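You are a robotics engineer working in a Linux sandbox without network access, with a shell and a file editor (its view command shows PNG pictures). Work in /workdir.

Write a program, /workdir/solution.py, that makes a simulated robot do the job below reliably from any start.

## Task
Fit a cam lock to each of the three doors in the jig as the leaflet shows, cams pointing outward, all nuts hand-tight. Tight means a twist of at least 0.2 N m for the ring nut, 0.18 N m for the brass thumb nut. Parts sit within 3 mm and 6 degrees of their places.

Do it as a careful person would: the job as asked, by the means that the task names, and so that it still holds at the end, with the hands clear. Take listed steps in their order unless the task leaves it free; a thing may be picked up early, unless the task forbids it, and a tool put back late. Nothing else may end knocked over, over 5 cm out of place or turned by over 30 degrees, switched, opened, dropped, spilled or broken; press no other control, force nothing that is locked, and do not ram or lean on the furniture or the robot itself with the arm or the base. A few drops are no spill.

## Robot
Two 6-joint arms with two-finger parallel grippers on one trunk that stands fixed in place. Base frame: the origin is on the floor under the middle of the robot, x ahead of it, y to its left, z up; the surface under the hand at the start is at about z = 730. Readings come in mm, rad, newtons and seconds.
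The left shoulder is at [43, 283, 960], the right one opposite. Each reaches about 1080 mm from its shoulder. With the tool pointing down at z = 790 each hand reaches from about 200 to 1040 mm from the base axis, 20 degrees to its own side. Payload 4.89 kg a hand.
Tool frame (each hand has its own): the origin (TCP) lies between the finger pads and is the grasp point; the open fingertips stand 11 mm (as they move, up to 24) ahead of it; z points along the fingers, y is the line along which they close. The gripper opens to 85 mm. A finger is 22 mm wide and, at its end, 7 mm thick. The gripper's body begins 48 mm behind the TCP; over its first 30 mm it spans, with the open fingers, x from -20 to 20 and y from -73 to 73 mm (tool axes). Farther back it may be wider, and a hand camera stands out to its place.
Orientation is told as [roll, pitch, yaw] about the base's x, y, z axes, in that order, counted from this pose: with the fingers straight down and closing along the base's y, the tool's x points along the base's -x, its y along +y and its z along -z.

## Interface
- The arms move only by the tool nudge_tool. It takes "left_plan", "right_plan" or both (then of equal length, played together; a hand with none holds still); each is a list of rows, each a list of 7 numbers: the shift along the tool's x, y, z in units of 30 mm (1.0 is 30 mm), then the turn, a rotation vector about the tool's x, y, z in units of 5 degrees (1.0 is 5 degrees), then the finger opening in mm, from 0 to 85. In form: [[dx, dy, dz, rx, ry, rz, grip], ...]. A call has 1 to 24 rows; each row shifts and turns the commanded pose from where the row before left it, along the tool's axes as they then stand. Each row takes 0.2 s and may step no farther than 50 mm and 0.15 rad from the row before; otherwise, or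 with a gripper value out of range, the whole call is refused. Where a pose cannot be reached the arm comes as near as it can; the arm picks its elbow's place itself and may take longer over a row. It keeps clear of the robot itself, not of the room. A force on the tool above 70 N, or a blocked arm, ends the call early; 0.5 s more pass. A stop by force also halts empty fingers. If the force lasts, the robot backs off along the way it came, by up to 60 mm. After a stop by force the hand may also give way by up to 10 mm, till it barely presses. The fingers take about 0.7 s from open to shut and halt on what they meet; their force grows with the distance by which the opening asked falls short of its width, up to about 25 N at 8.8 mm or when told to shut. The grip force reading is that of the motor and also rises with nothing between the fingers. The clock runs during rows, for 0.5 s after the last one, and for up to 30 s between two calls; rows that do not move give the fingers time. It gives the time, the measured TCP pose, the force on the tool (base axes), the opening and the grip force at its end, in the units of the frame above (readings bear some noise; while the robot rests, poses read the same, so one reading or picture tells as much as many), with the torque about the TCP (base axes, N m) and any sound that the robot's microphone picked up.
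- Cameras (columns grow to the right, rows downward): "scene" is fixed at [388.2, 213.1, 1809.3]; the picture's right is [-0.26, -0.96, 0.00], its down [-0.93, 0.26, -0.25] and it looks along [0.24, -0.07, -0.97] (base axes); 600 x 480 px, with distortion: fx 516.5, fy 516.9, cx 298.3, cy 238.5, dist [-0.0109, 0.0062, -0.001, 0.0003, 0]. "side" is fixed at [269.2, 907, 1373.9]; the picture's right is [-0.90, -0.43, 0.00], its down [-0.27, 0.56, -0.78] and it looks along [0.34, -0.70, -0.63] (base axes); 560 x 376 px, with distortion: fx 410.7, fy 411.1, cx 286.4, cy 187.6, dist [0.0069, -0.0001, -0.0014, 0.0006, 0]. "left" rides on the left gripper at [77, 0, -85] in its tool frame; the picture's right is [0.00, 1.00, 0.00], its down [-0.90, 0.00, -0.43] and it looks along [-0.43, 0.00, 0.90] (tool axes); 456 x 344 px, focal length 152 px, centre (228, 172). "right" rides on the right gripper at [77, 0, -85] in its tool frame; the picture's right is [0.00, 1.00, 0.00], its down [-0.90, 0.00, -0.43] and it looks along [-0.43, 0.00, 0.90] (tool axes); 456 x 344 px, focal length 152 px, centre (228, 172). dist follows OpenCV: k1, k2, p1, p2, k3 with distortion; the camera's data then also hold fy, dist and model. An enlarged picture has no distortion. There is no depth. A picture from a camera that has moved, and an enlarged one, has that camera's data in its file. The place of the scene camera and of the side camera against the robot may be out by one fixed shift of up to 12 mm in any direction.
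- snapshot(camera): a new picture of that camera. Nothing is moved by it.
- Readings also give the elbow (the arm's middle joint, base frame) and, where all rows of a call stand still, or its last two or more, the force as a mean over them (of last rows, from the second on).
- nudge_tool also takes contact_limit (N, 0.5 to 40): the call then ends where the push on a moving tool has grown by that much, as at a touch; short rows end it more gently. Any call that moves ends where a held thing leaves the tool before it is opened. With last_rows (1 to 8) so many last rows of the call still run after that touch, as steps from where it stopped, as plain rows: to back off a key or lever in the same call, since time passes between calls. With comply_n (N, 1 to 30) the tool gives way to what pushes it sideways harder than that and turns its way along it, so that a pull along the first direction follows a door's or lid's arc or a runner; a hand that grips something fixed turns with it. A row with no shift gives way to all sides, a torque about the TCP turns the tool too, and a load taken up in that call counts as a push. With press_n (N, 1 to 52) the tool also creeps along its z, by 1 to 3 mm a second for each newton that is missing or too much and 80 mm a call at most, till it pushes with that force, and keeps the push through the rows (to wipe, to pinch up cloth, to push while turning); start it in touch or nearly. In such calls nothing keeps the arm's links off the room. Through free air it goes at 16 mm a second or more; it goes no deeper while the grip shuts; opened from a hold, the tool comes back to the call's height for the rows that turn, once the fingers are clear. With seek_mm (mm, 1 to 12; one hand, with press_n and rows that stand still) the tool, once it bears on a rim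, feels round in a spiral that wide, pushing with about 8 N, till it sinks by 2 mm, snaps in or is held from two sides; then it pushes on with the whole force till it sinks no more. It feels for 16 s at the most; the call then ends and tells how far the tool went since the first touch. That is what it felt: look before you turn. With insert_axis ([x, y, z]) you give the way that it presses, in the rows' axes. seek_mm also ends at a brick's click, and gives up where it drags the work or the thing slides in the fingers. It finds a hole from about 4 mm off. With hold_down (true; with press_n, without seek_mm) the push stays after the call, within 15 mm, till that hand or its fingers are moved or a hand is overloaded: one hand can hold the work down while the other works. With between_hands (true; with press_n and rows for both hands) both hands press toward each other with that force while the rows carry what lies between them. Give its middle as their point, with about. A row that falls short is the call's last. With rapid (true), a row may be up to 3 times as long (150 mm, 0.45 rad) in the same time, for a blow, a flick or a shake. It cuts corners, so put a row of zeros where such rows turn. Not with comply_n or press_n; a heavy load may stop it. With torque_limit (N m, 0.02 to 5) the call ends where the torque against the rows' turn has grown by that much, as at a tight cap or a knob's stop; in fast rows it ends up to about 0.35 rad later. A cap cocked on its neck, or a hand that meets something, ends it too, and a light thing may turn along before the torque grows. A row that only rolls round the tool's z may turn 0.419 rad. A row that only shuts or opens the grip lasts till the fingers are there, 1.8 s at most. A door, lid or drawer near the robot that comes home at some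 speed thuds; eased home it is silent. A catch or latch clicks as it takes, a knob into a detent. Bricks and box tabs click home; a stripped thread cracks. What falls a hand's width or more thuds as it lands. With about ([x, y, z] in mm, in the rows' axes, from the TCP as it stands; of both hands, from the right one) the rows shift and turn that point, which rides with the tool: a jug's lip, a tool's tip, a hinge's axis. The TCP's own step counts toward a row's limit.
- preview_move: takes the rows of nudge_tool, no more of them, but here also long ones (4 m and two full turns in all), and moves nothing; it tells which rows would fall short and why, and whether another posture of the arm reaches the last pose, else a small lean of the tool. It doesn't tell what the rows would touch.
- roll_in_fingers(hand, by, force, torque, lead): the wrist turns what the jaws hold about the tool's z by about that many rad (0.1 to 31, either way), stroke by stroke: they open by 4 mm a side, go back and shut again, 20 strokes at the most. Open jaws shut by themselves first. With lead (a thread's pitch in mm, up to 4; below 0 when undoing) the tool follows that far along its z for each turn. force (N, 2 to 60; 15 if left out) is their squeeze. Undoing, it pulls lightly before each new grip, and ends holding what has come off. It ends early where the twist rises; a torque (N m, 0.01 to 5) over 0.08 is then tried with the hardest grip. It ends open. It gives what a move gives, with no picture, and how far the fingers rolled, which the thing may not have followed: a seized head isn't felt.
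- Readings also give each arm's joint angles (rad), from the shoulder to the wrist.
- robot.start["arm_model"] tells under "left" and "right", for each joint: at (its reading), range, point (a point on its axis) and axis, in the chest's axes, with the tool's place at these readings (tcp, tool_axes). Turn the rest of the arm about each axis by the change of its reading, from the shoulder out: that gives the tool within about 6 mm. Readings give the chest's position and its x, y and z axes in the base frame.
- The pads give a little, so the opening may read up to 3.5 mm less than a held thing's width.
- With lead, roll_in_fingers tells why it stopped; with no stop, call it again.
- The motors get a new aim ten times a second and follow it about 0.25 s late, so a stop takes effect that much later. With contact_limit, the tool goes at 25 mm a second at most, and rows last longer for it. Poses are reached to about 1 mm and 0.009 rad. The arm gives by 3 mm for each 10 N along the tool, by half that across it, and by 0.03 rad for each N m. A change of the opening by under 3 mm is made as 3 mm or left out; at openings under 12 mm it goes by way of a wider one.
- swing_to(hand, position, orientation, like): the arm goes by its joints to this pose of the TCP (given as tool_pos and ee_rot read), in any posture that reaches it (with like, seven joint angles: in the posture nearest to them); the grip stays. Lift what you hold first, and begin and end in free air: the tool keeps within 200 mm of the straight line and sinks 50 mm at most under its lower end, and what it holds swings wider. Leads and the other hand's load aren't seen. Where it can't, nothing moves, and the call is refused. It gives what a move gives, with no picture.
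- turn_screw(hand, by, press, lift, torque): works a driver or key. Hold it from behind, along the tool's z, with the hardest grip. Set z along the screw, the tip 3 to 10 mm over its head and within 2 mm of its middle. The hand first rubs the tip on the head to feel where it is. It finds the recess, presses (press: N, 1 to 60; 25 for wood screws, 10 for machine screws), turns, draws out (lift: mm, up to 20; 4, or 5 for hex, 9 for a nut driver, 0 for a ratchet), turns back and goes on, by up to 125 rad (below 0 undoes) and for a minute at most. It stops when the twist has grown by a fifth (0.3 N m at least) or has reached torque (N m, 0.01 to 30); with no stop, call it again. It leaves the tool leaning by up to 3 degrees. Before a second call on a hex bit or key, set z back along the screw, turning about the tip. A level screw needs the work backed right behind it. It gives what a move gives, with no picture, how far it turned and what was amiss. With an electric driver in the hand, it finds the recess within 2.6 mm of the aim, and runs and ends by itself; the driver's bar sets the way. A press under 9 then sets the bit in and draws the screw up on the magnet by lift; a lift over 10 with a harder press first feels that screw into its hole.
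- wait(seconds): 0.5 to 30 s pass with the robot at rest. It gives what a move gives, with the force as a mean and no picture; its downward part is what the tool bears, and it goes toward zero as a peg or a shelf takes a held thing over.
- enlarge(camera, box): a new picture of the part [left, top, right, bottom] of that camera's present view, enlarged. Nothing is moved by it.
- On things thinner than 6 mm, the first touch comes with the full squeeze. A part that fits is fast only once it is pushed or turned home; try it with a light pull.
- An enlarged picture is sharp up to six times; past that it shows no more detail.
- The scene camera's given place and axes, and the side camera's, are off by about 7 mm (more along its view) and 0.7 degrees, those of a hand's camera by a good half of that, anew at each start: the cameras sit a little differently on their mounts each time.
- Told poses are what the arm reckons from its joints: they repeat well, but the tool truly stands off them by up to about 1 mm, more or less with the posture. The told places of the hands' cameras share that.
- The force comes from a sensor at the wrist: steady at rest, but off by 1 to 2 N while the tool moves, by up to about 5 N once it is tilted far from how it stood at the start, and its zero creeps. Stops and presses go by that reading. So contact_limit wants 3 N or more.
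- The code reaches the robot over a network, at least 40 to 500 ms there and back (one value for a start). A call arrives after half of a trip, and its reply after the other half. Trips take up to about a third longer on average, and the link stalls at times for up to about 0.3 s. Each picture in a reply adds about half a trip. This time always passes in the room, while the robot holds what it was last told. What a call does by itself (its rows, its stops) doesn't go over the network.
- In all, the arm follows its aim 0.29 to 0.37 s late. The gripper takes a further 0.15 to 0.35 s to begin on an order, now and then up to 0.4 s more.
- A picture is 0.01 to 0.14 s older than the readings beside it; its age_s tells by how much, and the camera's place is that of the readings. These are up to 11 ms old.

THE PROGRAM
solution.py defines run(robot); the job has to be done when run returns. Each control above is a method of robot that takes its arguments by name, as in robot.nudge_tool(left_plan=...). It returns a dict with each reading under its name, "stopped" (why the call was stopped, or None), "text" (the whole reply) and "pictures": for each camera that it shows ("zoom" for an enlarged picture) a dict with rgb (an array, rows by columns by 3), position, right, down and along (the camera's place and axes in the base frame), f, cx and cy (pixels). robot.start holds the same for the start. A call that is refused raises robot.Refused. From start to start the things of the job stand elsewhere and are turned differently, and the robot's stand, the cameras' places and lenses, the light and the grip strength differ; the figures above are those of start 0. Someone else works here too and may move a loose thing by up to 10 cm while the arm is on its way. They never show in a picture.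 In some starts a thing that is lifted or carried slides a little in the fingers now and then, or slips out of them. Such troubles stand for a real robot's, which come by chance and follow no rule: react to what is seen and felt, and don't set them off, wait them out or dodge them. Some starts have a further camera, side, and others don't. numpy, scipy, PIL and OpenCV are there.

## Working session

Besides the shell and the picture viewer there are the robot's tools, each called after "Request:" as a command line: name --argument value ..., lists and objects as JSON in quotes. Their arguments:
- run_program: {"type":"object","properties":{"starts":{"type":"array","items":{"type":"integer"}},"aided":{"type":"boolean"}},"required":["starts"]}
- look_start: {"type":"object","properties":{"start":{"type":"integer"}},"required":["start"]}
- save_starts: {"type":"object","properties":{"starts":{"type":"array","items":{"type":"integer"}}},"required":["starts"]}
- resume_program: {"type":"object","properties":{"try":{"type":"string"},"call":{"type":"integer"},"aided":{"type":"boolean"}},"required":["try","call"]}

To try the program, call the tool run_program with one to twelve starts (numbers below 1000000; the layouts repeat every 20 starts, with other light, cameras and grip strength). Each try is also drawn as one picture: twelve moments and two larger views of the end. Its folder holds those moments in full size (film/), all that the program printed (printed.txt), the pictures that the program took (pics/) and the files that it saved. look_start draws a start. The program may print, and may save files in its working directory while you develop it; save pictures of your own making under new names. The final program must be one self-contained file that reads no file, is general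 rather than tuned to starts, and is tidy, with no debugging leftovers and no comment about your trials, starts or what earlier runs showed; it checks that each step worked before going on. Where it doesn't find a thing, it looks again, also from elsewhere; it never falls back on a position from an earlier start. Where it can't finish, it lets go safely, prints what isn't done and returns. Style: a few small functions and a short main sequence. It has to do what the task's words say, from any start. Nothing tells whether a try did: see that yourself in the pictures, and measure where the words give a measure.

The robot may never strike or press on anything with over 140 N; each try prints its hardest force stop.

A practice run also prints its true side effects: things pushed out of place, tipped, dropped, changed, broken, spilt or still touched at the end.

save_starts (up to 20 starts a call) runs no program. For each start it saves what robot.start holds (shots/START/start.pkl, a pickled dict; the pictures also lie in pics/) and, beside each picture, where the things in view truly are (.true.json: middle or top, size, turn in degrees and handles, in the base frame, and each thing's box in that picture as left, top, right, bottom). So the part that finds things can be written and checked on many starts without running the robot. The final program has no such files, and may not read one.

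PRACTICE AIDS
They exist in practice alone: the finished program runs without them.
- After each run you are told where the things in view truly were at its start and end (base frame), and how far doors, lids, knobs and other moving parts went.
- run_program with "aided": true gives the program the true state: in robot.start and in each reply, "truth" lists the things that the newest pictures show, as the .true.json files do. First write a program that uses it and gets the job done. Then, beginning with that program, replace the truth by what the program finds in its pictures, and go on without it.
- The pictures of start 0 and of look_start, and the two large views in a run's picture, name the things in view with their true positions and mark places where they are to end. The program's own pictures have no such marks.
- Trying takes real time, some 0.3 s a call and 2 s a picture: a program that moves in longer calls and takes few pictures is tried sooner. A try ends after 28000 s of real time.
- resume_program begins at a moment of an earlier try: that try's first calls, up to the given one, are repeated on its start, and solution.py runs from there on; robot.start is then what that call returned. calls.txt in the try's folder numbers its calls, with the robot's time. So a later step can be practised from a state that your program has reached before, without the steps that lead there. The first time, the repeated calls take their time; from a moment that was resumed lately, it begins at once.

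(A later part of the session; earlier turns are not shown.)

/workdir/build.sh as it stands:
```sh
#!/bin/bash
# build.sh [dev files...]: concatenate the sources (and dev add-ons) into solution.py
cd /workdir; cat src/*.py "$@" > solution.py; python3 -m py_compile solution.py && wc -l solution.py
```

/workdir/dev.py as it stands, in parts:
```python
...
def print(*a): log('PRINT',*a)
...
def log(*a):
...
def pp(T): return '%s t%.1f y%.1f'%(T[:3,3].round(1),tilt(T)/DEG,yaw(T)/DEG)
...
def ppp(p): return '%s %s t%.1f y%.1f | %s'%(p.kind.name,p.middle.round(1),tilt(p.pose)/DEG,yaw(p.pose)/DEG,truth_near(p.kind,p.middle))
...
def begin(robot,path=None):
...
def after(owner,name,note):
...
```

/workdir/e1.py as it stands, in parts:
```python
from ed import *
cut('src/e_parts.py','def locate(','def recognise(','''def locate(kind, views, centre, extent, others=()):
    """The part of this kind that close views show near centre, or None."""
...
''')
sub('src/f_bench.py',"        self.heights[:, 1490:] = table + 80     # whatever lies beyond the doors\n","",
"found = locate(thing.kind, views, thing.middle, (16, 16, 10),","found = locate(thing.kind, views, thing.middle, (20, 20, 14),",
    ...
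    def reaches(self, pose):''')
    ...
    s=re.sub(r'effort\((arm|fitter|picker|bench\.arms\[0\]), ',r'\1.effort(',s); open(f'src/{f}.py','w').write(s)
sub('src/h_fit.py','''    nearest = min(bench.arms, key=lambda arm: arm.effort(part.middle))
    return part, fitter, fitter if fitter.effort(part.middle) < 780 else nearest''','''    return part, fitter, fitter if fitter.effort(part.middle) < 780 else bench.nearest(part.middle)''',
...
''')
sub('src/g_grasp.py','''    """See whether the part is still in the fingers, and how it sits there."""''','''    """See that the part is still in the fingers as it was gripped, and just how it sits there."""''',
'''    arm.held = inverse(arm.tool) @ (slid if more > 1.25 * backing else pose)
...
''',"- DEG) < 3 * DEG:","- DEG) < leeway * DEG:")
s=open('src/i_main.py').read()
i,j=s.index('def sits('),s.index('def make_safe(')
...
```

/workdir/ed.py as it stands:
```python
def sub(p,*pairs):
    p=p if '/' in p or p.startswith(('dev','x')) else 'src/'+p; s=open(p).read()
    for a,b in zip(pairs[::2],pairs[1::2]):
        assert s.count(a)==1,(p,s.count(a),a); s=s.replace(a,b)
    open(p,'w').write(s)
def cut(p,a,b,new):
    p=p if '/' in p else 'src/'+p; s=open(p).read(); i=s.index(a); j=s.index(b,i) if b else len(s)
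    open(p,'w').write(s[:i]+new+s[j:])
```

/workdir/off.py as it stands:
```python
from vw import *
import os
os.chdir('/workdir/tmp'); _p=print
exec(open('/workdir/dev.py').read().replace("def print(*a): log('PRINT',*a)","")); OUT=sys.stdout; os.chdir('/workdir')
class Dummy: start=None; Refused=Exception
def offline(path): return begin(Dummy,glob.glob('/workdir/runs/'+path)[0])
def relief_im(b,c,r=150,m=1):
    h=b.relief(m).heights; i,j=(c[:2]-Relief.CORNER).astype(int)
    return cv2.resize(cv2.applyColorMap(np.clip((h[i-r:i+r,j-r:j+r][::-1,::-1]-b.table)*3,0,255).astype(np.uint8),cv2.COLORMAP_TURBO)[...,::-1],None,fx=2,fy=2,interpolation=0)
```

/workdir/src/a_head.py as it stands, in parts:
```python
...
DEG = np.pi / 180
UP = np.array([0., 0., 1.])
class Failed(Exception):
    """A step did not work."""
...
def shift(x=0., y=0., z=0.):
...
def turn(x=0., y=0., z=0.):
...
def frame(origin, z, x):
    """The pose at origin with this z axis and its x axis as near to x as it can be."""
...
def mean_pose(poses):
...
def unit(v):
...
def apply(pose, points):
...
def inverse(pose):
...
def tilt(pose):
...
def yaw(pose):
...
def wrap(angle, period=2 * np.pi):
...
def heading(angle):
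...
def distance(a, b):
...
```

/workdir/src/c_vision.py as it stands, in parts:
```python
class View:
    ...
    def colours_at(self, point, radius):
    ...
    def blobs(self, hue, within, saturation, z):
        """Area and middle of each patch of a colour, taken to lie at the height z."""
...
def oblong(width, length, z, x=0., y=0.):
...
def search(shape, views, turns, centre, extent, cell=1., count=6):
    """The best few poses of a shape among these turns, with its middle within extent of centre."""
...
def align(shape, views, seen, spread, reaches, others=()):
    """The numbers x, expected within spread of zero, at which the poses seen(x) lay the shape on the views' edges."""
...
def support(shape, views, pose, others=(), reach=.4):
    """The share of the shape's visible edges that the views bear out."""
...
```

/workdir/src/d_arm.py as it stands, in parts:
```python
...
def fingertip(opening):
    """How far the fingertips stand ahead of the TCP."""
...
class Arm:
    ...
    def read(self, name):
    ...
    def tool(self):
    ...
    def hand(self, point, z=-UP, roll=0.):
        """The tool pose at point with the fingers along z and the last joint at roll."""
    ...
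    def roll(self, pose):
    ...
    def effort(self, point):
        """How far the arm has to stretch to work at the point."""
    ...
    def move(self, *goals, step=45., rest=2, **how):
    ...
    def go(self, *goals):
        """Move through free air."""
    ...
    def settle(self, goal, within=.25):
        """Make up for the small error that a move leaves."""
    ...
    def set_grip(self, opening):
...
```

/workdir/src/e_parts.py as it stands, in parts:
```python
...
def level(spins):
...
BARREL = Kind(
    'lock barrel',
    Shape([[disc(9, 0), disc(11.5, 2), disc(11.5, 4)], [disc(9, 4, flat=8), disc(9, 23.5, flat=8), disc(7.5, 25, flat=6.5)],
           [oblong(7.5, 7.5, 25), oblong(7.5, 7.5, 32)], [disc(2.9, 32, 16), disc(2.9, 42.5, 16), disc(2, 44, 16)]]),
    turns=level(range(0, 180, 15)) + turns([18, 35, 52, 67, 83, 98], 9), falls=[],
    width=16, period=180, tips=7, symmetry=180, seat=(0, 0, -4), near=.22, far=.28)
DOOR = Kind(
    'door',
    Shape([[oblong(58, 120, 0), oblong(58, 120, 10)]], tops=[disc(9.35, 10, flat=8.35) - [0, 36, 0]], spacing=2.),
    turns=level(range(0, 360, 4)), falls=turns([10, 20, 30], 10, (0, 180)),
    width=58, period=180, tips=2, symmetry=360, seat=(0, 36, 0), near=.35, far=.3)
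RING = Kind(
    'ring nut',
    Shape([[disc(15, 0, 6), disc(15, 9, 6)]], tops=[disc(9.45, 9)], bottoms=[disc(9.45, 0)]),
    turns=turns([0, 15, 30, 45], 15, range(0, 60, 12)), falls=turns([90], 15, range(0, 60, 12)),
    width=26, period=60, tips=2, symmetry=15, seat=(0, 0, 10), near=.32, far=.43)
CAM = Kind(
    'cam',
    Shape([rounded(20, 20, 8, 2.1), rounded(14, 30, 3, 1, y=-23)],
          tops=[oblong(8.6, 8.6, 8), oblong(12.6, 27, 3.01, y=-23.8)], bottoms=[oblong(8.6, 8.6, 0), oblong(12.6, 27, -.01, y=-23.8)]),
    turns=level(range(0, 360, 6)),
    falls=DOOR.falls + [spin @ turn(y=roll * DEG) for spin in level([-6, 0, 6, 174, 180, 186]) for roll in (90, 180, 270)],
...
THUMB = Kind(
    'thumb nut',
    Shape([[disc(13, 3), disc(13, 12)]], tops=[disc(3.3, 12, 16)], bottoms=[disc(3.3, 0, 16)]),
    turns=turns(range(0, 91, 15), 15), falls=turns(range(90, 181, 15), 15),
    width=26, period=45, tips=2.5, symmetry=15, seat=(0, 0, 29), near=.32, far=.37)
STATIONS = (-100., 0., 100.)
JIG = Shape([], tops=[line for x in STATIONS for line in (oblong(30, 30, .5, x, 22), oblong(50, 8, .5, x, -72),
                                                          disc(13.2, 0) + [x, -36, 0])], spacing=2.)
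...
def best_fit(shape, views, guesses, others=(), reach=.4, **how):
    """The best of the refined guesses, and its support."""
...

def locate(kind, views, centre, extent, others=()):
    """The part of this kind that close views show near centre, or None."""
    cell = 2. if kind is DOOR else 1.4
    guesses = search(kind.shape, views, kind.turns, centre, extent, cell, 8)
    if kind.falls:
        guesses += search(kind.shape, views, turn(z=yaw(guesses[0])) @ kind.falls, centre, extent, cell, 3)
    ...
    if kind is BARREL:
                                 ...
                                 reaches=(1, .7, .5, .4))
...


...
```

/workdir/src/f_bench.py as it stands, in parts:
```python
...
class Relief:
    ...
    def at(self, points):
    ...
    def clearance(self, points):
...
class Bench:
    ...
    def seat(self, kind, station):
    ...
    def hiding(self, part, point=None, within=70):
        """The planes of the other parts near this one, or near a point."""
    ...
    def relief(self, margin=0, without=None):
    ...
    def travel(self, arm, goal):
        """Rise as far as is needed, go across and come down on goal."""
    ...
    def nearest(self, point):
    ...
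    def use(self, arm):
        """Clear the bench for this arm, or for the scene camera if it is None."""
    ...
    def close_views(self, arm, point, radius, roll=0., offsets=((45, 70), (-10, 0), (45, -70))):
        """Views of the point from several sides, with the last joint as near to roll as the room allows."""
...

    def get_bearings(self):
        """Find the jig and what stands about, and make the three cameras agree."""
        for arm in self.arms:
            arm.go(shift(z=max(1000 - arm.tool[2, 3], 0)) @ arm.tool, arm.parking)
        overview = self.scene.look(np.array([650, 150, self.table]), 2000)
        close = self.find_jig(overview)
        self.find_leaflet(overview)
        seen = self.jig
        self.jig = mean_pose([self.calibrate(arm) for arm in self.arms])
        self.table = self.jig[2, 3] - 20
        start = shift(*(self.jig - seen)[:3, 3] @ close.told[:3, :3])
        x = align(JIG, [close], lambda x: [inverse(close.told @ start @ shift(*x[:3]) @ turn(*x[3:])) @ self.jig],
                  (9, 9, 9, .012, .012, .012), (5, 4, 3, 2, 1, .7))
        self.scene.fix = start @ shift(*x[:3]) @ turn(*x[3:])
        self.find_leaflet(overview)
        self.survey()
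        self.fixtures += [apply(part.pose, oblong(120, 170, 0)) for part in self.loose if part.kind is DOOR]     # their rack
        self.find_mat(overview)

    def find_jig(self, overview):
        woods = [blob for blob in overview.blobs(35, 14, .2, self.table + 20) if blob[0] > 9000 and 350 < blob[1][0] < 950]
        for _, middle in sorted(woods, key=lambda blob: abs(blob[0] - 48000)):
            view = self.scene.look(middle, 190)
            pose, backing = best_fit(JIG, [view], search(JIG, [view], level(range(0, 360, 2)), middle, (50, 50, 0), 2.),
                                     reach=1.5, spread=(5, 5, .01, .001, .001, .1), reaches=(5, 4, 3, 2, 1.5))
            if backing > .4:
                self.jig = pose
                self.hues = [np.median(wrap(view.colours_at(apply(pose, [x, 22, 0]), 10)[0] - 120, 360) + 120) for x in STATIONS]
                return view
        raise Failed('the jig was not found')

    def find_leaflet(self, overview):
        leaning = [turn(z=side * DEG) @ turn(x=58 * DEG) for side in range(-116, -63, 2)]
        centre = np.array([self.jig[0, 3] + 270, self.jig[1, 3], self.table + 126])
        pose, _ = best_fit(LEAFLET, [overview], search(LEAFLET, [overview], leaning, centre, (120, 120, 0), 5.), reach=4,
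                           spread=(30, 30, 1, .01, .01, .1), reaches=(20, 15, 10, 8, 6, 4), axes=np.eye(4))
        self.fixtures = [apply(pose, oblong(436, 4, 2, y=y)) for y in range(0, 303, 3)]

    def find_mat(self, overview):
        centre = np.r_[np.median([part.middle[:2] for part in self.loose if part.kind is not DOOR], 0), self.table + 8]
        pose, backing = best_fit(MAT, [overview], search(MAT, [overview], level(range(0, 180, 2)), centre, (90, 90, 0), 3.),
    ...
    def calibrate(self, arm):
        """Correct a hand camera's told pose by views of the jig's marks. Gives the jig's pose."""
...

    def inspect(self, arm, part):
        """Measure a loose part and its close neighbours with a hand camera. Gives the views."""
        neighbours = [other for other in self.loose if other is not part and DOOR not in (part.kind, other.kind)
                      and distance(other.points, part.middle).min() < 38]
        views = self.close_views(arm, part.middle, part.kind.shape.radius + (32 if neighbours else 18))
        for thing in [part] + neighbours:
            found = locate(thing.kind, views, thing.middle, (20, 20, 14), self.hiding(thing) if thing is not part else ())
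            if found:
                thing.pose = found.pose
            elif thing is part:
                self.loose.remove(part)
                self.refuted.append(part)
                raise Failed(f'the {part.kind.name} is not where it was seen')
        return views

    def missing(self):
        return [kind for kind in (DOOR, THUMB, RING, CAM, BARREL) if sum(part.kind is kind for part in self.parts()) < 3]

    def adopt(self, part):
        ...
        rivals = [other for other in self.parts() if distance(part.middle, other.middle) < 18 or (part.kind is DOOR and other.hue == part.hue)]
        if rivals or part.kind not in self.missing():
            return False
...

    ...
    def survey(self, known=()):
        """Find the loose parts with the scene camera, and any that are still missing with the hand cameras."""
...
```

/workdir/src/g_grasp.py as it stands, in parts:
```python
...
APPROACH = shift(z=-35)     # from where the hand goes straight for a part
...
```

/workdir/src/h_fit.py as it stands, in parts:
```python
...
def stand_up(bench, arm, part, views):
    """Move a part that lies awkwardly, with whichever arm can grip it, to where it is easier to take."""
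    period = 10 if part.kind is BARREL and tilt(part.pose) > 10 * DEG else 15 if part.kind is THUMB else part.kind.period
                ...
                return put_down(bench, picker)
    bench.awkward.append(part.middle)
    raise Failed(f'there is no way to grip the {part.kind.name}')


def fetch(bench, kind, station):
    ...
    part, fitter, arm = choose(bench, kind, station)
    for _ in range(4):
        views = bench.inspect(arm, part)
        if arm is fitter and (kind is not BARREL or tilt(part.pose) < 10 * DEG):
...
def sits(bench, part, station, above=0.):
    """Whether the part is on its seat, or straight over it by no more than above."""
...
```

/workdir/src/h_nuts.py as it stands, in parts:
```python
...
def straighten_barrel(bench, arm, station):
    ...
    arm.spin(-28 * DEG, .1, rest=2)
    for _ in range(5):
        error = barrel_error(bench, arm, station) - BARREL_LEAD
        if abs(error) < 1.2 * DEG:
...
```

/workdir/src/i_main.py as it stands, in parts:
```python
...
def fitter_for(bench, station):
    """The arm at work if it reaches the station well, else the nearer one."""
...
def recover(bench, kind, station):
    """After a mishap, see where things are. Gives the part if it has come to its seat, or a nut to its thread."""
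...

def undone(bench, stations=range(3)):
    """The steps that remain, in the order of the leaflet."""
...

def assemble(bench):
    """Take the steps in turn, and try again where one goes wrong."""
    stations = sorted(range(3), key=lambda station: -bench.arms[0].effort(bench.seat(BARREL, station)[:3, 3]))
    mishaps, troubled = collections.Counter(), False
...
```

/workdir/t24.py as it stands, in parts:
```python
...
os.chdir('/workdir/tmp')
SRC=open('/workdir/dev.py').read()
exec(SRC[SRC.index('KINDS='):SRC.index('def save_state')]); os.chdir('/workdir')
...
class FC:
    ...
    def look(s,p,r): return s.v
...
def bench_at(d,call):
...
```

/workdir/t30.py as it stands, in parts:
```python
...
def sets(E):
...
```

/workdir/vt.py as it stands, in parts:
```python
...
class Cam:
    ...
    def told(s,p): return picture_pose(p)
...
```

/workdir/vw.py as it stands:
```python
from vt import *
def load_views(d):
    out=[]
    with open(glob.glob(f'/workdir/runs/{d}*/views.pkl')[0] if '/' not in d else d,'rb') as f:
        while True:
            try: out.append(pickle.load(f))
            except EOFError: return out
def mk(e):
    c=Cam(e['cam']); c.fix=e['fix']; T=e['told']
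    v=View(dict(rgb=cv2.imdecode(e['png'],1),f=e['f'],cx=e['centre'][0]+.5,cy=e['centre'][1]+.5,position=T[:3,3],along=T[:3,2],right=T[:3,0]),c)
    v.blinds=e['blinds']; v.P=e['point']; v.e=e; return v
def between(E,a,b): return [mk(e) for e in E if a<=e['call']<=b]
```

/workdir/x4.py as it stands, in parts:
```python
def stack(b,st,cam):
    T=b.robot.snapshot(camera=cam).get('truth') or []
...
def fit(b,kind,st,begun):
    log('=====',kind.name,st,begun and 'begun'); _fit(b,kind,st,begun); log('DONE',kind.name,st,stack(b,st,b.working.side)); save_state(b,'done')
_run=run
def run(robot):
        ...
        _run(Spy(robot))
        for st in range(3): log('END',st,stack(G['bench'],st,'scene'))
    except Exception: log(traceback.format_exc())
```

```bash
cd /workdir && python3 - <<'E'
from ed import *
open('src/g_grasp.py','a').write('''

def plan_shove(bench, arm, part):
    """The poses between which shut fingers push a part, by the shortest way, to where it has room; or None."""
    around, others, bare = bench.relief(2), bench.relief(2, without=part), bench.relief(without=part)
    points = part.points
    centre, top = points.mean(0), points[:, 2].max()
    for roomy in (bench.relief(margin, without=part) for margin in (24, 12, 6)):
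        for length, side in itertools.product(range(15, 140, 10), range(0, 360, 10)):
            way = heading(side * DEG)
            steps = np.outer(np.arange(0, length + 1, 5), way)
            track = points[::7] + steps[:, None]
            if (track[-1, :, 0].min() < 380 or np.mean(track[-1, :, 2] < roomy.at(track[-1]) - 2) > .02
                    or np.mean(track[..., 2] < bare.at(track) - 2, 1).max() > .06):
                continue
            behind = centre + (((points - centre) @ way).min() - 15) * way
            starts = frame(behind + fingertip(0) * UP, -UP, way) @ level(range(0, 360, 90))
            for start in sorted(starts, key=lambda pose: abs(arm.roll(pose))):
                body = arm.body(start, 0, 0)
                lift = 2 - min(around.clearance(body), *(others.clearance(body + step) for step in steps))
                ends = [shift(*step + lift * UP) @ start for step in steps[[0, -1]]]
                if centre[2] + lift < top - 6 and all(arm.reaches(pose) and arm.reaches(pose @ APPROACH) for pose in ends):
                    return ends
    return None


def shove(bench, arm, part, start, end):
    """Push a part along the bench with shut fingers."""
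    bench.use(arm)
    arm.grip = 0.
    bench.travel(arm, start @ APPROACH)
    arm.settle(start @ APPROACH, .5)
    arm.move(start, step=4, contact_limit=5)
    if distance(arm.tool[:3, 3], start[:3, 3]) < 3:
        arm.move(end, step=4, contact_limit=8)
        pushed = (arm.tool - start)[:3, 3]
        part.pose = shift(*pushed - 4 * unit(pushed)) @ part.pose
        arm.move(shift(*-3 * unit(pushed)) @ arm.tool)
    arm.go(arm.tool @ APPROACH)
    arm.set_grip(40)
''')
sub('h_fit.py','''    bench.awkward.append(part.middle)
''','''    for pusher in sorted(bench.arms, key=lambda other: other is not arm):
        way = plan_shove(bench, pusher, part)
        if way:
            return shove(bench, pusher, part, *way)
    bench.awkward.append(part.middle)
''','''    """Move a part that lies awkwardly, with whichever arm can grip it, to where it is easier to take."""''',
'''    """Move a part that lies awkwardly to where it is easier to take, with whichever arm can grip it or else push it."""''',
'    for _ in range(4):\n        views = bench.inspect(arm, part)','    for _ in range(5):\n        views = bench.inspect(arm, part)')
cut('f_bench.py','    def inspect(self, arm, part):','    def missing(self):','''    def inspect(self, arm, part):
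        """Measure a loose part and its close neighbours with a hand camera. Gives the views."""
        neighbours = [other for other in self.loose if other is not part and DOOR not in (part.kind, other.kind)
                      and distance(other.points, part.middle).min() < 38]
        self.refuted.append(part)
        views = self.close_views(arm, part.middle, part.kind.shape.radius + (32 if neighbours else 18))
        for thing in [part] + neighbours:
            found = locate(thing.kind, views, thing.middle, (20, 20, 14), self.hiding(thing) if thing is not part else ())
            if found:
                thing.pose = found.pose
            elif thing is part:
                self.loose.remove(part)
                raise Failed(f'the {part.kind.name} is not where it was seen')
        self.refuted.pop()
        return views

''')
sub('f_bench.py',"        if rivals or part.kind not in self.missing():","        if rivals or part.kind not in self.missing() or self.nearest(part.middle).effort(part.middle) > 830:")
cut('f_bench.py','    def get_bearings(self):','    def find_leaflet(self','''    def get_bearings(self):
        """Find the jig and what stands about, and make the three cameras agree."""
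        for arm in self.arms:
            arm.go(shift(z=max(1000 - arm.tool[2, 3], 0)) @ arm.tool, arm.parking)
        overview = self.scene.look(np.array([650, 150, self.table]), 2000)
        if not any(self.find_jig(view) for view in itertools.chain([overview], map(self.look_out, self.arms))):
            raise Failed('the jig was not found')
        self.find_leaflet(overview)
        self.jig = mean_pose([self.calibrate(arm) for arm in self.arms])
        self.table = self.jig[2, 3] - 20
        self.calibrate_scene()
        self.find_leaflet(overview)
        self.survey()
        self.fixtures += [apply(part.pose, oblong(120, 170, 0)) for part in self.loose if part.kind is DOOR]     # their rack
        self.find_mat(overview)

    def look_out(self, arm):
        """A wide view of the bench from a hand."""
        self.use(arm)
        self.travel(arm, arm.hand(np.array([520, 100 + 80 * arm.sign, self.table + 300])))
        return arm.camera.look(np.array([650, 150, self.table]), 2000)

    def find_jig(self, overview):
        """Note the jig and the colours of its stations, if the view shows it. Tells whether it did."""
        woods = [blob for blob in overview.blobs(35, 14, .2, self.table + 20) if blob[0] > 9000 and 350 < blob[1][0] < 950]
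        for _, middle in sorted(woods, key=lambda blob: abs(blob[0] - 48000)):
            view = overview.camera.look(middle, 190)
            pose, backing = sight_jig(view, level(range(0, 360, 2)), middle)
            if backing > .3:
                self.jig = pose
                self.hues = [np.median(wrap(view.colours_at(apply(pose, [x, 22, 0]), 10)[0] - 120, 360) + 120) for x in STATIONS]
                return True
        return False

    def calibrate_scene(self):
        """Correct the scene camera's told pose by a view of the jig's marks."""
        self.use(None)
        middle = apply(self.jig, JIG.middle)
        view = self.scene.look(middle, 190)
        seen, backing = sight_jig(view, frame(0 * UP, UP, self.jig[:3, 0]) @ level(range(-3, 4)), middle)
        if backing > .3:
            start = shift(*(self.jig - seen)[:3, 3] @ view.told[:3, :3])
            x = align(JIG, [view], lambda x: [inverse(view.told @ start @ shift(*x[:3]) @ turn(*x[3:])) @ self.jig],
                      (9, 9, 9, .012, .012, .012), (5, 4, 3, 2, 1, .7))
            self.scene.fix = start @ shift(*x[:3]) @ turn(*x[3:])

''')
sub('e_parts.py','def locate(kind','''def sight_jig(view, turns, middle):
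    """The jig's rough pose in one view, and its support."""
    return best_fit(JIG, [view], search(JIG, [view], turns, middle, (50, 50, 0), 2.), reach=2,
                    spread=(5, 5, .01, .001, .001, .1), reaches=(5, 4, 3, 2))


def locate(kind''')
sub('i_main.py','def undone(bench','''def check_cams(bench):
    """See that tightening has left each cam pointing outward."""
    for station, stack in enumerate(bench.fitted):
        cam = stack[CAM]
        views = bench.close_views(fitter_for(bench, station), cam.middle, 45)
        cam.pose, backing = best_fit(CAM.shape, views, [bench.seat(CAM, station)], bench.hiding(cam))
        if backing < CAM.near or not sits(bench, cam, station):
            del stack[CAM]
    if undone(bench):
        raise Failed('a cam does not point outward')


def undone(bench''','''        assemble(bench)
''','''        assemble(bench)
        check_cams(bench)
''')
E
cat > t34.py <<'E'
from t24 import *
from t30 import sets
for d in sorted(glob.glob('runs/02[23]_*'))[int(sys.argv[1])::2]:
    E=load_views(d+'/views.pkl'); v=mk([e for e in E if e['by']=='find_jig'][0])
    g=search(JIG,[v],level(range(0,360,2)),v.P,(50,50,0),2.)
    S=sorted((best_fit(JIG,[v],[p],reach=2,spread=(5,5,.01,.001,.001,.1),reaches=(5,4,3,2))[1] for p in g),reverse=True)
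    row=[]
    b=bench_at(d,99999)
    if b:
      for g in sets(E):
        for st,stack in enumerate(b.fitted):
            if THUMB in stack and distance(g[0]['point'],apply(b.seat(THUMB,st),[0,0,12]))<1 and any('thumb' in t['name'] and distance(t['centre'],g[0]['point'])<9 for t in g[-1]['truth']):
                V=[mk(e) for e in g]; cam=stack[CAM]; p,s=best_fit(CAM.shape,V,[b.seat(CAM,st)],b.hiding(cam)); err=inverse(b.seat(CAM,st))@p
                ty=[t['yaw'] for t in g[-1]['truth'] if t['name']=='lock cam' and distance(t['centre'],cam.middle)<25]
                row.append('%.2f %s t%.0f y%.1f/%s'%(s,err[:3,3].round(1),tilt(err)/DEG,yaw(p)/DEG,ty))
    print(d[5:],np.round(S[:3],2),row[-3:],flush=True)
E
(OMP_NUM_THREADS=1 python3 t34.py 0 > tmp/s0.txt 2>&1 &  OMP_NUM_THREADS=1 python3 t34.py 1 > tmp/s1.txt 2>&1; wait); sort tmp/s0.txt tmp/s1.txt | cut -c1-220
```

```text
022_start100 [0.56 0.25 0.24] ['0.46 [-1.1 -0.8  0.5] t5 y10.0/[9.0]', '0.46 [-2.1 -0.7  0.9] t13 y7.4/[6.0]']
022_start101 [0.5  0.31 0.24] []
022_start102 [0.73 0.34 0.31] []
022_start103 [0.54 0.19 0.18] []
022_start104 [0.71 0.36 0.21] []
022_start105 [0.76 0.33 0.28] []
022_start106 [0.66 0.27 0.26] ['0.44 [ 0.3 -0.1  0.1] t5 y167.6/[168.0]', '0.46 [ 0.8 -0.8 -0. ] t4 y165.4/[166.0]']
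022_start107 [0.71 0.3  0.21] ['0.55 [-0.3 -0.1  0.5] t3 y-88.7/[-89.0]', '0.53 [-0.5  0.4  0.1] t4 y-92.8/[-93.0]']
022_start108 [0.73 0.35 0.31] []
022_start109 [0.63 0.3  0.29] ['0.51 [0.6 0.5 0.9] t2 y-142.2/[-142.0]', '0.47 [-1.  -1.1 -0.2] t3 y-142.1/[-142.0]']
023_start110 [0.75 0.37 0.34] []
023_start111 [0.72 0.2  0.19] ['0.50 [-0.9  0.7  0.3] t6 y-86.3/[-87.0]', '0.45 [-0.3  0.7  0.8] t3 y-85.9/[-86.0]']
023_start112 [0.75 0.35 0.32] []
023_start113 [0.65 0.33 0.25] ['0.51 [-0.8  0.1 -0.2] t5 y-86.2/[-87.0]', '0.48 [-1.2  1.   0.1] t6 y-87.2/[-88.0]']
023_start114 [0.73 0.3  0.21] []
023_start115 [0.74 0.23 0.21] []
023_start116 [0.7  0.37 0.31] []
023_start117 [0.48 0.23 0.22] []
023_start118 [0.74 0.21 0.2 ] []
023_start119 [0.73 0.35 0.32] ['0.50 [-0.3 -0.4  0.4] t7 y-91.0/[-91.0]', '0.58 [-0.4 -0.5  0.7] t2 y-90.0/[-90.0]']
023_start123 [0.75 0.35 0.32] ['0.47 [-1.   0.8 -0.4] t6 y-91.0/[-92.0]', '0.50 [-0.9  1.1 -0.4] t6 y-89.8/[-90.0]']
023_start124 [0.75 0.22 0.21] []
```

```bash
cd /workdir && cat > t35.py <<'E'
from off import *
b=offline('023_start110/state_1606.pkl')
b.loose=[p for p in b.loose if not (p.kind is RING and tilt(p.pose)>1)]
part=min(b.loose,key=lambda p:distance(p.middle,[740,-115,738])); print(ppp(part))
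for arm in b.arms:
    t=time.time(); w=plan_shove(b,arm,part); print(arm.side,time.time()-t,w and [pp(x) for x in w])
w=plan_shove(b,b.arms[0],part)
im=relief_im(b,part.middle).copy()
for x in w:
    for p in arm.body(x,0,0):
        if p[2]<755: cv2.circle(im,(int(2*(150-(p[1]-part.middle[1]))),int(2*(150-(p[0]-part.middle[0])))),1,(255,255,255))
cv2.imwrite('tmp/a.png',im[...,::-1])
E
OMP_NUM_THREADS=1 python3 t35.py
```

```text
lock barrel [ 737.6 -115.1  748.9] t90.5 y-55.8 | None
right 0.2972679138183594 ['[770.1 -95.8 775.9] t180.0 y-150.0', '[ 713.8 -128.3  775.9] t180.0 y-150.0']
left 0.30170464515686035 ['[770.1 -95.8 775.9] t180.0 y-150.0', '[ 713.8 -128.3  775.9] t180.0 y-150.0']
```

View /workdir/tmp/a.png

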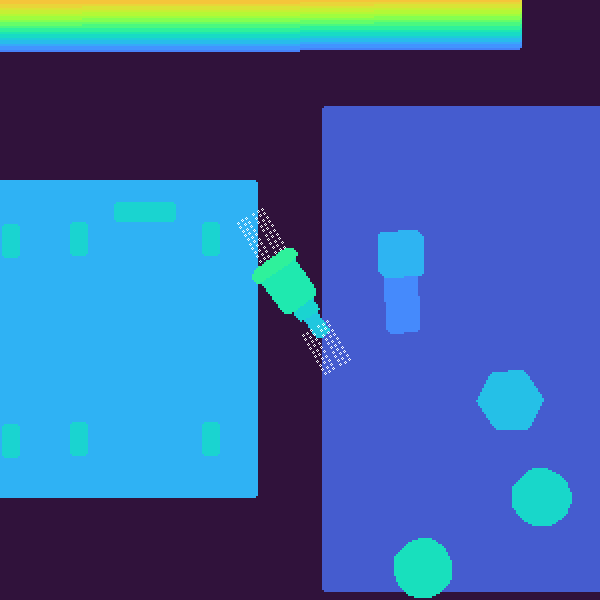

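```bash
cd /workdir && sed -i 's/if backing > .3:/if backing > .38:/' src/f_bench.py && grep -n "backing > .38" src/f_bench.py && python3 - <<'E'
from ed import *
sub('i_main.py',"[bench.seat(CAM, station)], bench.hiding(cam))","[bench.seat(CAM, station)], bench.hiding(cam),\n                                     spread=(2, 2, .5, .01, .01, .2))")
s=open('t35.py').read().replace("print(ppp(part))","E=load_views('023_start110'); part.pose=locate(BARREL,between(E,1606,1612)[-3:],part.middle,(20,20,14)).pose; del E; print(ppp(part))")
open('t35.py','w').write(s)
E
OMP_NUM_THREADS=1 python3 t35.py
```

```text
151:            if backing > .38:
163:        if backing > .38:
1606 0 locate lock barrel [ 740.  -115.7  738.3] t97.0 y124.4 | None []
lock barrel [ 740.  -115.7  738.3] t97.0 y124.4 | None
right 0.44773173332214355 None
left 0.4720439910888672 NoneTraceback (most recent call last):
  File "/workdir/t35.py", line 9, in <module>
    for x in w:
             ^
TypeError: 'NoneType' object is not iterable
```

View /workdir/tmp/a.png

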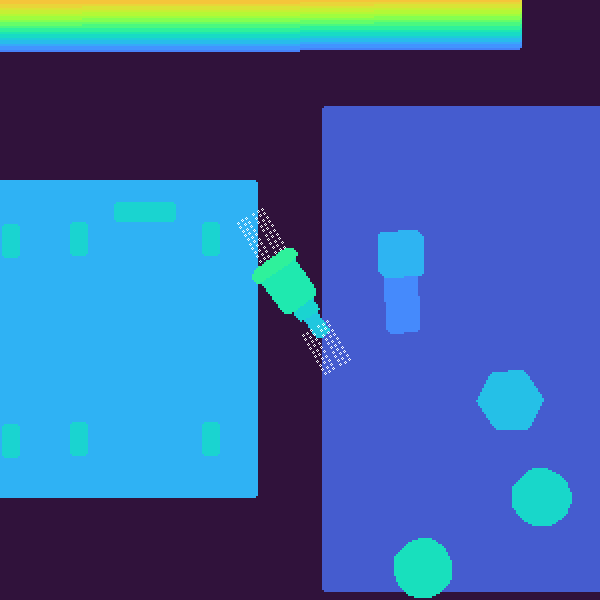

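```bash
cd /workdir && python3 - <<'E'
from ed import *
cut('g_grasp.py','def plan_shove(','def shove(','''def escapes(bench, part):
    """The straight tracks along which a part can slide, as shifts 5 mm apart; first those that end where it has room."""
    points, choices = part.points[::7], []
    bare, *roomy = (bench.relief(margin, without=part) for margin in (0, 6, 12, 24))
    for length, side in itertools.product(range(15, 140, 10), range(0, 360, 10)):
        track = np.outer(np.arange(0, length + 1, 5), heading(side * DEG))
        moved = points + track[:, None]
        if moved[-1, :, 0].min() > 380 and np.mean(moved[..., 2] < bare.at(moved) - 2, 1).max() < .06:
            hemmed = np.mean([np.clip(relief.at(moved[-1]) - moved[-1, :, 2], 0, 15) for relief in roomy])
            choices.append((hemmed + length / 200, track))
    return [track for _, track in sorted(choices, key=lambda choice: choice[0])]


def plan_shove(bench, arm, part):
    """The poses between which shut fingers can push a part to where it has room, or None."""
    around, others, centre = bench.relief(2), bench.relief(2, without=part), part.points.mean(0)
    for track, aside in itertools.product(escapes(bench, part), (0, -4, 4, -8, 8)):
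        way = unit(track[-1])
        behind = frame(centre, -UP, way) @ shift(((part.points - centre) @ way).min() - 15, aside, -fingertip(0))
        for start in sorted(behind @ level(range(0, 360, 90)), key=lambda pose: abs(arm.roll(pose))):
            body = arm.body(start, 0, 0)
            lift = 2 - min(around.clearance(body), *(others.clearance(body + step) for step in track[::2]))
            ends = [shift(*step + lift * UP) @ start for step in track[[0, -1]]]
            if (centre[2] + lift < part.points[:, 2].max() - 6
                    and all(arm.reaches(pose) and arm.reaches(pose @ APPROACH) for pose in ends)):
                return ends
    return None


''')
E
OMP_NUM_THREADS=1 python3 t35.py
```

```text
1606 0 locate lock barrel [ 740.  -115.7  738.3] t97.0 y124.4 | None []
lock barrel [ 740.  -115.7  738.3] t97.0 y124.4 | None
right 0.4017937183380127 ['[ 705.6 -112.8  755.8] t180.0 y-180.0', '[ 780.6 -112.8  755.8] t180.0 y-180.0']
left 0.4445159435272217 ['[ 705.6 -112.8  755.8] t180.0 y-180.0', '[ 780.6 -112.8  755.8] t180.0 y-180.0']
```

View /workdir/tmp/a.png

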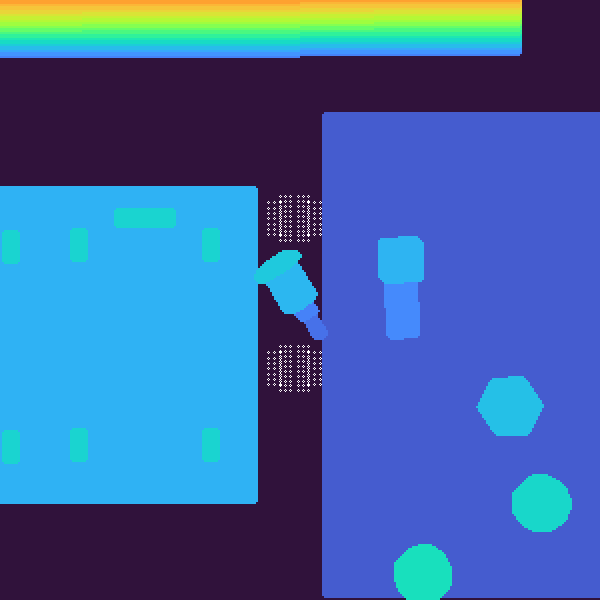

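```bash
cd /workdir && python3 - <<'E'
s=open('x4.py').read(); i=s.index('def stack('); 
d=open('dev.py').read(); print('def stack' in d)
E
grep -n "def stack" dev.py x4.py; cat > x6.py <<'E'
def run(robot):
    b=begin(robot,'/workdir/runs/023_start110/state_1606.pkl')
    try:
        b.survey(); troubled=False
        for _ in range(4):
            try: fit(b,BARREL,2,recover(b,BARREL,2) if troubled else None); break
            except Failed as e: log('FAILED',e); troubled=True
    except Exception: log(traceback.format_exc())
E
python3 - <<'E'
s=open('/workdir/x4.py').read(); i=s.index('_run=run')
open('/workdir/dev.py','a').write(s[:i]+"after(None,'plan_shove',lambda r,b,arm,part:log('shove plan',arm.side,r and [pp(x) for x in r]))\nafter(None,'shove',lambda r,b,arm,part,*a:log('shoved',ppp(part)))\n")
open('/workdir/x4.py','w').write(s[i:].replace("        for st in range(3): log('END'","        for st in range(3 if 'bench' in G else 0): log('END'"))
E
cat x4.py; ./build.sh dev.py x6.py
```

```text
False
x4.py:1:def stack(b,st,cam):
_run=run
def run(robot):
    G['start']={k:v for k,v in robot.start.items() if k!='truth'}
    try:
        _run(Spy(robot))
        for st in range(3 if 'bench' in G else 0): log('END',st,stack(G['bench'],st,'scene'))
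    except Exception: log(traceback.format_exc())
1619 solution.py
```

Request:
resume_program --try "023_start110" --call 1606 --aided true

```text
start 110: the program ran to its end; ended at 2778 s after 366 calls; force stops 0; side effects: none; picture: runs/027_start110/film.png
truly, at the start (base frame, mm): door jig middle [717.0, 60.0, 742.0], turned -90.0 degrees; lock barrel middle [754.0, -101.0, 751.0], turned -105.0 degrees; red pigeonhole door middle [738.0, 394.0, 752.0], turned -86.0 degrees; lock cam middle [746.0, -168.0, 749.0], turned -90.0 degrees; lock barrel middle [812.0, -199.0, 760.0], turned 83.0 degrees; yellow pigeonhole door middle [744.0, 306.0, 752.0], turned -86.0 degrees; lock cam middle [746.0, -230.0, 749.0], turned -90.0 degrees; lock barrel middle [834.0, -92.0, 739.0], turned 172.0 degrees; blue pigeonhole door middle [731.0, 482.0, 752.0], turned -86.0 degrees; lock cam middle [746.0, -292.0, 749.0], turned -90.0 degrees; ring nut middle [687.0, -149.0, 742.0], turned 35.0 degrees; brass thumb nut middle [603.0, -179.0, 744.0], turned 126.0 degrees; ring nut middle [687.0, -222.0, 742.0], turned -178.0 degrees; brass thumb nut middle [638.0, -238.0, 744.0], turned -49.0 degrees; ring nut middle [799.0, -335.0, 741.0], turned -7.0 degrees; brass thumb nut middle [650.0, -335.0, 741.0], turned 122.0 degrees
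truly, at the end (base frame, mm): door jig middle [717.0, 60.0, 742.0], turned -90.0 degrees; lock barrel middle [802.0, -118.0, 739.0], turned -55.0 degrees; red pigeonhole door middle [738.0, 394.0, 752.0], turned -86.0 degrees; lock cam middle [746.0, -168.0, 749.0], turned -89.0 degrees; lock barrel middle [681.0, 160.0, 768.0], turned 87.0 degrees; yellow pigeonhole door middle [744.0, 306.0, 752.0], turned -86.0 degrees; lock cam middle [746.0, -230.0, 749.0], turned -90.0 degrees; lock barrel middle [680.0, 60.0, 768.0], turned 91.0 degrees; blue pigeonhole door middle [731.0, 482.0, 752.0], turned -86.0 degrees; lock cam middle [746.0, -292.0, 749.0], turned -90.0 degrees; ring nut middle [687.0, -149.0, 742.0], turned 35.0 degrees; brass thumb nut middle [603.0, -179.0, 744.0], turned 126.0 degrees; ring nut middle [687.0, -222.0, 742.0], turned -178.0 degrees; brass thumb nut middle [638.0, -238.0, 744.0], turned -49.0 degrees; ring nut middle [799.0, -335.0, 740.0], turned -7.0 degrees; brass thumb nut middle [650.0, -335.0, 741.0], turned 122.0 degrees
```

```bash
cd /workdir; grep -v "plan .* None\|spin" runs/027_start110/out.txt | cut -c1-170
```

```text
1617 2174 survey 13 missing [] bad []
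1617 2174 ===== lock barrel 2 None
1623 2191 locate lock barrel [ 739.  -116.5  739.2] t98.5 y125.4 | true d[ 1.   0.5 -0.2] y-56.0 t98 [0.25]
1623 2191 shove plan right ['[ 704.7 -113.6  757.6] t180.0 y-180.0', '[ 779.7 -113.6  757.6] t180.0 y-180.0']
1633 2217 shoved lock barrel [ 809.3 -116.6  739.2] t98.5 y125.4 | true d[-9.3 -1.4 -0.2] y-55.0 t98
1639 2222 locate lock barrel [ 800.7 -117.6  738.3] t97.0 y124.6 | true d[-0.7 -0.4  0.7] y-55.0 t98 [0.29]
1639 2222 shove plan right ['[ 764.5 -122.3  764.6] t180.0 y-170.0', '[ 779.3 -119.7  764.6] t180.0 y-170.0']
1649 2244 shoved lock barrel [ 811.3 -115.7  738. ] t97.0 y124.6 | true d[-11.3  -2.3   1. ] y-55.0 t98
1655 2249 locate lock barrel [ 800.6 -117.7  738.6] t97.1 y123.7 | true d[-0.6 -0.3  0.4] y-55.0 t98 [0.29]
1655 2249 shove plan right ['[ 764.5 -122.4  764.6] t180.0 y-170.0', '[ 779.2 -119.8  764.6] t180.0 y-170.0']
1665 2270 shoved lock barrel [ 811.1 -115.5  738.5] t97.1 y123.7 | true d[-11.1  -2.5   0.5] y-55.0 t98
1671 2276 locate lock barrel [ 800.9 -117.3  737.9] t97.6 y123.4 | true d[-0.9 -0.7  1.1] y-55.0 t98 [0.3]
1671 2276 shove plan right ['[ 764.7 -122.1  764.6] t180.0 y-170.0', '[ 779.5 -119.5  764.6] t180.0 y-170.0']
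1681 2297 shoved lock barrel [ 812.  -115.2  738. ] t97.6 y123.4 | true d[-12.   -2.8   1. ] y-55.0 t98
1687 2303 locate lock barrel [ 799.8 -118.3  739.5] t100.1 y127.5 | true d[ 0.2  0.3 -0.5] y-55.0 t98 [0.28]
1687 2303 shove plan right ['[ 763.7 -123.   764.6] t180.0 y-170.0', '[ 778.5 -120.4  764.6] t180.0 y-170.0']
1693 2319 shoved lock barrel [ 810.5 -116.1  739.9] t100.1 y127.5 | true d[-10.5  -1.9  -0.9] y-55.0 t98
1693 2319 FAILED the lock barrel does not stand
1701 2327 locate lock barrel NONE [0.2]
1714 2332 survey 13 missing [] bad []
1714 2332 ===== lock barrel 2 None
1720 2350 locate lock barrel [ 800.9 -117.5  738.1] t96.0 y123.8 | true d[-0.9 -0.5  0.9] y-55.0 t98 [0.29]
1720 2350 shove plan right ['[ 764.7 -122.2  764.6] t180.0 y-170.0', '[ 779.5 -119.6  764.6] t180.0 y-170.0']
1728 2369 shoved lock barrel [ 811.9 -116.1  738.3] t96.0 y123.8 | true d[-11.9  -1.9   0.7] y-55.0 t98
1734 2374 locate lock barrel [ 800.8 -117.6  738.2] t97.2 y125.1 | true d[-0.8 -0.4  0.8] y-55.0 t98 [0.28]
1734 2374 shove plan right ['[ 764.6 -122.4  764.6] t180.0 y-170.0', '[ 779.3 -119.8  764.6] t180.0 y-170.0']
1740 2392 shoved lock barrel [ 811.9 -116.3  738.2] t97.2 y125.1 | true d[-10.9  -1.7   0.8] y-55.0 t98
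1746 2397 locate lock barrel [ 801.1 -117.5  738.1] t97.6 y125.6 | true d[-0.1 -0.5  0.9] y-55.0 t98 [0.3]
1746 2397 shove plan right ['[ 765.  -122.3  764.6] t180.0 y-170.0', '[ 779.7 -119.7  764.6] t180.0 y-170.0']
1752 2414 shoved lock barrel [ 812.4 -115.7  738.2] t97.6 y125.6 | true d[-11.4  -2.3   0.8] y-55.0 t98
1758 2420 locate lock barrel [ 801.6 -117.4  738. ] t97.4 y125.7 | true d[-0.6 -0.6  1. ] y-55.0 t98 [0.29]
1758 2420 shove plan right ['[ 765.5 -122.2  764.6] t180.0 y-170.0', '[ 780.2 -119.6  764.6] t180.0 y-170.0']
1765 2438 shoved lock barrel [ 812.2 -115.6  737.9] t97.4 y125.7 | true d[-11.2  -2.4   1.1] y-55.0 t98
1771 2444 locate lock barrel [ 801.6 -117.3  737.4] t97.4 y123.7 | true d[-0.6 -0.7  1.6] y-55.0 t98 [0.27]
1771 2444 shove plan right ['[ 765.5 -122.1  764.6] t180.0 y-170.0', '[ 780.3 -119.5  764.6] t180.0 y-170.0']
1781 2466 shoved lock barrel [ 812.7 -115.6  737. ] t97.4 y123.7 | true d[-11.7  -2.4   2. ] y-55.0 t98
1781 2466 FAILED the lock barrel does not stand
1789 2474 locate lock barrel NONE [0.2]
1802 2479 survey 13 missing [] bad []
1802 2479 ===== lock barrel 2 None
1808 2499 locate lock barrel [ 801.1 -117.7  739.2] t98.5 y-71.6 | true d[-0.1 -0.3 -0.2] y-55.0 t98 [0.28]
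1808 2499 shove plan right ['[ 765.  -122.4  764.6] t180.0 y-170.0', '[ 779.8 -119.8  764.6] t180.0 y-170.0']
1818 2521 shoved lock barrel [ 811.5 -115.9  739.1] t98.5 y-71.6 | true d[-10.5  -2.1  -0.1] y-55.0 t98
1824 2527 locate lock barrel [ 801.6 -117.5  738.4] t95.1 y123.2 | true d[-0.6 -0.5  0.6] y-55.0 t98 [0.27]
1824 2527 shove plan right ['[ 765.4 -122.2  764.6] t180.0 y-170.0', '[ 780.2 -119.6  764.6] t180.0 y-170.0']
1833 2548 shoved lock barrel [ 812.5 -115.7  738.7] t95.1 y123.2 | true d[-11.5  -2.3   0.3] y-55.0 t98
1839 2553 locate lock barrel [ 801.9 -117.5  738.3] t95.6 y123.7 | true d[-0.9 -0.5  0.7] y-55.0 t98 [0.28]
1839 2553 shove plan right ['[ 765.7 -122.2  764.6] t180.0 y-170.0', '[ 780.5 -119.6  764.6] t180.0 y-170.0']
1849 2575 shoved lock barrel [ 813.3 -115.1  738.4] t95.6 y123.7 | true d[-11.3  -2.9   0.6] y-54.0 t98
1855 2580 locate lock barrel [ 801.2 -117.9  739.5] t99.3 y-71.0 | true d[ 0.8 -0.1 -0.5] y-54.0 t98 [0.29]
1855 2580 shove plan right ['[ 765.2 -122.6  764.6] t180.0 y-170.0', '[ 780.  -119.9  764.6] t180.0 y-170.0']
1861 2596 shoved lock barrel [ 812.5 -116.   739.6] t99.3 y-71.0 | true d[-10.5  -2.   -0.6] y-54.0 t98
1867 2602 locate lock barrel [ 801.9 -117.6  738.6] t95.4 y123.1 | true d[ 0.1 -0.4  0.4] y-54.0 t98 [0.27]
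1867 2602 shove plan right ['[ 766.9 -129.5  764.6] t180.0 y-160.0', '[ 781.  -124.3  764.6] t180.0 y-160.0']
1877 2623 shoved lock barrel [ 811.8 -113.4  738.4] t95.4 y123.1 | true d[-9.8 -4.6  0.6] y-54.0 t98
1877 2623 FAILED the lock barrel does not stand
1885 2631 locate lock barrel NONE [0.19]
1898 2636 survey 13 missing [] bad []
1898 2636 ===== lock barrel 2 None
1904 2655 locate lock barrel [ 802.4 -117.1  737.7] t97.5 y124.2 | true d[-0.4 -0.9  1.3] y-54.0 t98 [0.28]
1904 2655 shove plan right ['[ 767.4 -129.1  764.6] t180.0 y-160.0', '[ 781.5 -123.9  764.6] t180.0 y-160.0']
1911 2673 shoved lock barrel [ 812.3 -113.3  737.8] t97.5 y124.2 | true d[-10.3  -4.7   1.2] y-54.0 t98
1917 2679 locate lock barrel [ 801.5 -117.7  739.3] t97.5 y-69.0 | true d[ 0.5 -0.3 -0.3] y-54.0 t98 [0.25]
1917 2679 shove plan right ['[ 766.5 -129.6  764.6] t180.0 y-160.0', '[ 780.6 -124.4  764.6] t180.0 y-160.0']
1927 2700 shoved lock barrel [ 812.2 -113.6  739. ] t97.5 y-69.0 | true d[-10.2  -4.4  -0. ] y-54.0 t98
1933 2706 locate lock barrel [ 802.5 -117.3  737.9] t97.2 y125.9 | true d[-0.5 -0.7  1.1] y-54.0 t98 [0.3]
1933 2706 shove plan right ['[ 766.3 -122.   764.6] t180.0 y-170.0', '[ 781.1 -119.4  764.6] t180.0 y-170.0']
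1940 2723 shoved lock barrel [ 813.  -115.3  738.1] t97.2 y125.9 | true d[-11.   -2.7   0.9] y-54.0 t98
1946 2729 locate lock barrel [ 802.2 -117.2  738.1] t97.6 y124.4 | true d[-0.2 -0.8  0.9] y-54.0 t98 [0.27]
1946 2729 shove plan right ['[ 767.2 -129.1  764.6] t180.0 y-160.0', '[ 781.3 -124.   764.6] t180.0 y-160.0']
1956 2750 shoved lock barrel [ 812.  -113.5  737.7] t97.6 y124.4 | true d[-10.   -4.5   1.3] y-55.0 t98
1962 2756 locate lock barrel [ 802.4 -117.4  738.6] t97.0 y124.3 | true d[-0.4 -0.6  0.4] y-55.0 t98 [0.3]
1962 2756 shove plan right ['[ 767.4 -129.3  764.6] t180.0 y-160.0', '[ 781.5 -124.2  764.6] t180.0 y-160.0']
1972 2778 shoved lock barrel [ 812.  -113.8  738.5] t97.0 y124.3 | true d[-10.   -4.2   0.5] y-55.0 t98
1972 2778 FAILED the lock barrel does not stand
```

```bash
cd /workdir && python3 - <<'E'
from ed import *
cut('g_grasp.py','def escapes(',None,'''def escapes(bench, part):
    """The directions and lengths by which a part can slide; first those that end where it has most room."""
    points, choices = part.points[::7], []
    bare, *roomy = (bench.relief(margin, without=part) for margin in (0, 6, 12, 24))
    for length, way in itertools.product(range(25, 140, 10), map(heading, np.arange(0, 360, 10) * DEG)):
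        moved = points + np.outer(np.arange(0, length + 1, 5), way)[:, None]
        if moved[-1, :, 0].min() > 380 and np.mean(moved[..., 2] < bare.at(moved) - 2, 1).max() < .06:
            hemmed = np.mean([np.clip(relief.at(moved[-1]) - moved[-1, :, 2], 0, 15) for relief in roomy])
            choices.append((hemmed + length / 1000, way, length))
    return [choice[1:] for choice in sorted(choices, key=lambda choice: choice[0])]


def plan_shove(bench, arm, part):
    """The poses between which shut fingers can push a part to where it has room, and its shift; or None."""
    around, others, centre = bench.relief(2), bench.relief(2, without=part), part.points.mean(0)
    for (way, length), aside in itertools.product(escapes(bench, part), (0, -4, 4, -8, 8)):
        line = frame(centre, -UP, way) @ shift(y=aside)
        along, across, down = apply(inverse(line), part.points).T
        met = along[(abs(across) < 7) & (down < 0)].min(initial=0)
        track = np.outer(np.linspace(along.min() - 15, met + length - 9, length // 8 + 3), way)
        for pose in sorted(line @ shift(z=-fingertip(0)) @ level(range(0, 360, 90)), key=lambda pose: abs(arm.roll(pose))):
            body = arm.body(pose, 0, 0)
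            lift = 2 - min(around.clearance(body + track[0]), *(others.clearance(body + step) for step in track))
            ends = [shift(*step + lift * UP) @ pose for step in track[[0, -1]]]
            if lift < -down.min() - 6 and all(arm.reaches(end) and arm.reaches(end @ APPROACH) for end in ends):
                return *ends, way * length
    return None


def shove(bench, arm, part, start, end, slide):
    """Push a part along the bench with shut fingers."""
    bench.use(arm)
    arm.grip = 0.
    bench.travel(arm, start @ APPROACH)
    arm.settle(start @ APPROACH, .5)
    arm.move(start, step=4, contact_limit=5)
    if distance(arm.tool[:3, 3], start[:3, 3]) < 3:
        arm.move(end, step=4, contact_limit=8)
        part.pose = shift(*slide + (arm.tool - end)[:3, 3]) @ part.pose
        arm.move(shift(*-3 * unit(slide)) @ arm.tool)
    arm.go(arm.tool @ APPROACH)
    arm.set_grip(40)
''')
sub('dev.py',"[pp(x) for x in r]","[pp(x) for x in r[:2]]")
E
sed -i 's/for x in w\]/for x in w[:2]]/; s/^for x in w:/for x in w[:2]:/' t35.py; OMP_NUM_THREADS=1 python3 t35.py; ./build.sh dev.py x6.py
```

```text
1606 0 locate lock barrel [ 740.  -115.7  738.3] t97.0 y124.4 | None []
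lock barrel [ 740.  -115.7  738.3] t97.0 y124.4 | None
1606 0 shove plan right ['[ 705.6 -112.8  755.8] t180.0 y-180.0', '[ 795.7 -112.8  755.8] t180.0 y-180.0']
right 0.35660529136657715 ['[ 705.6 -112.8  755.8] t180.0 y-180.0', '[ 795.7 -112.8  755.8] t180.0 y-180.0']
1606 0 shove plan left ['[ 778.3 -112.8  755.8] t180.0 y180.0', '[ 637.3 -112.8  755.8] t180.0 y180.0']
left 0.4080660343170166 ['[ 778.3 -112.8  755.8] t180.0 y180.0', '[ 637.3 -112.8  755.8] t180.0 y180.0']
1606 0 shove plan right ['[ 705.6 -112.8  755.8] t180.0 y-180.0', '[ 795.7 -112.8  755.8] t180.0 y-180.0']
1618 solution.py
```

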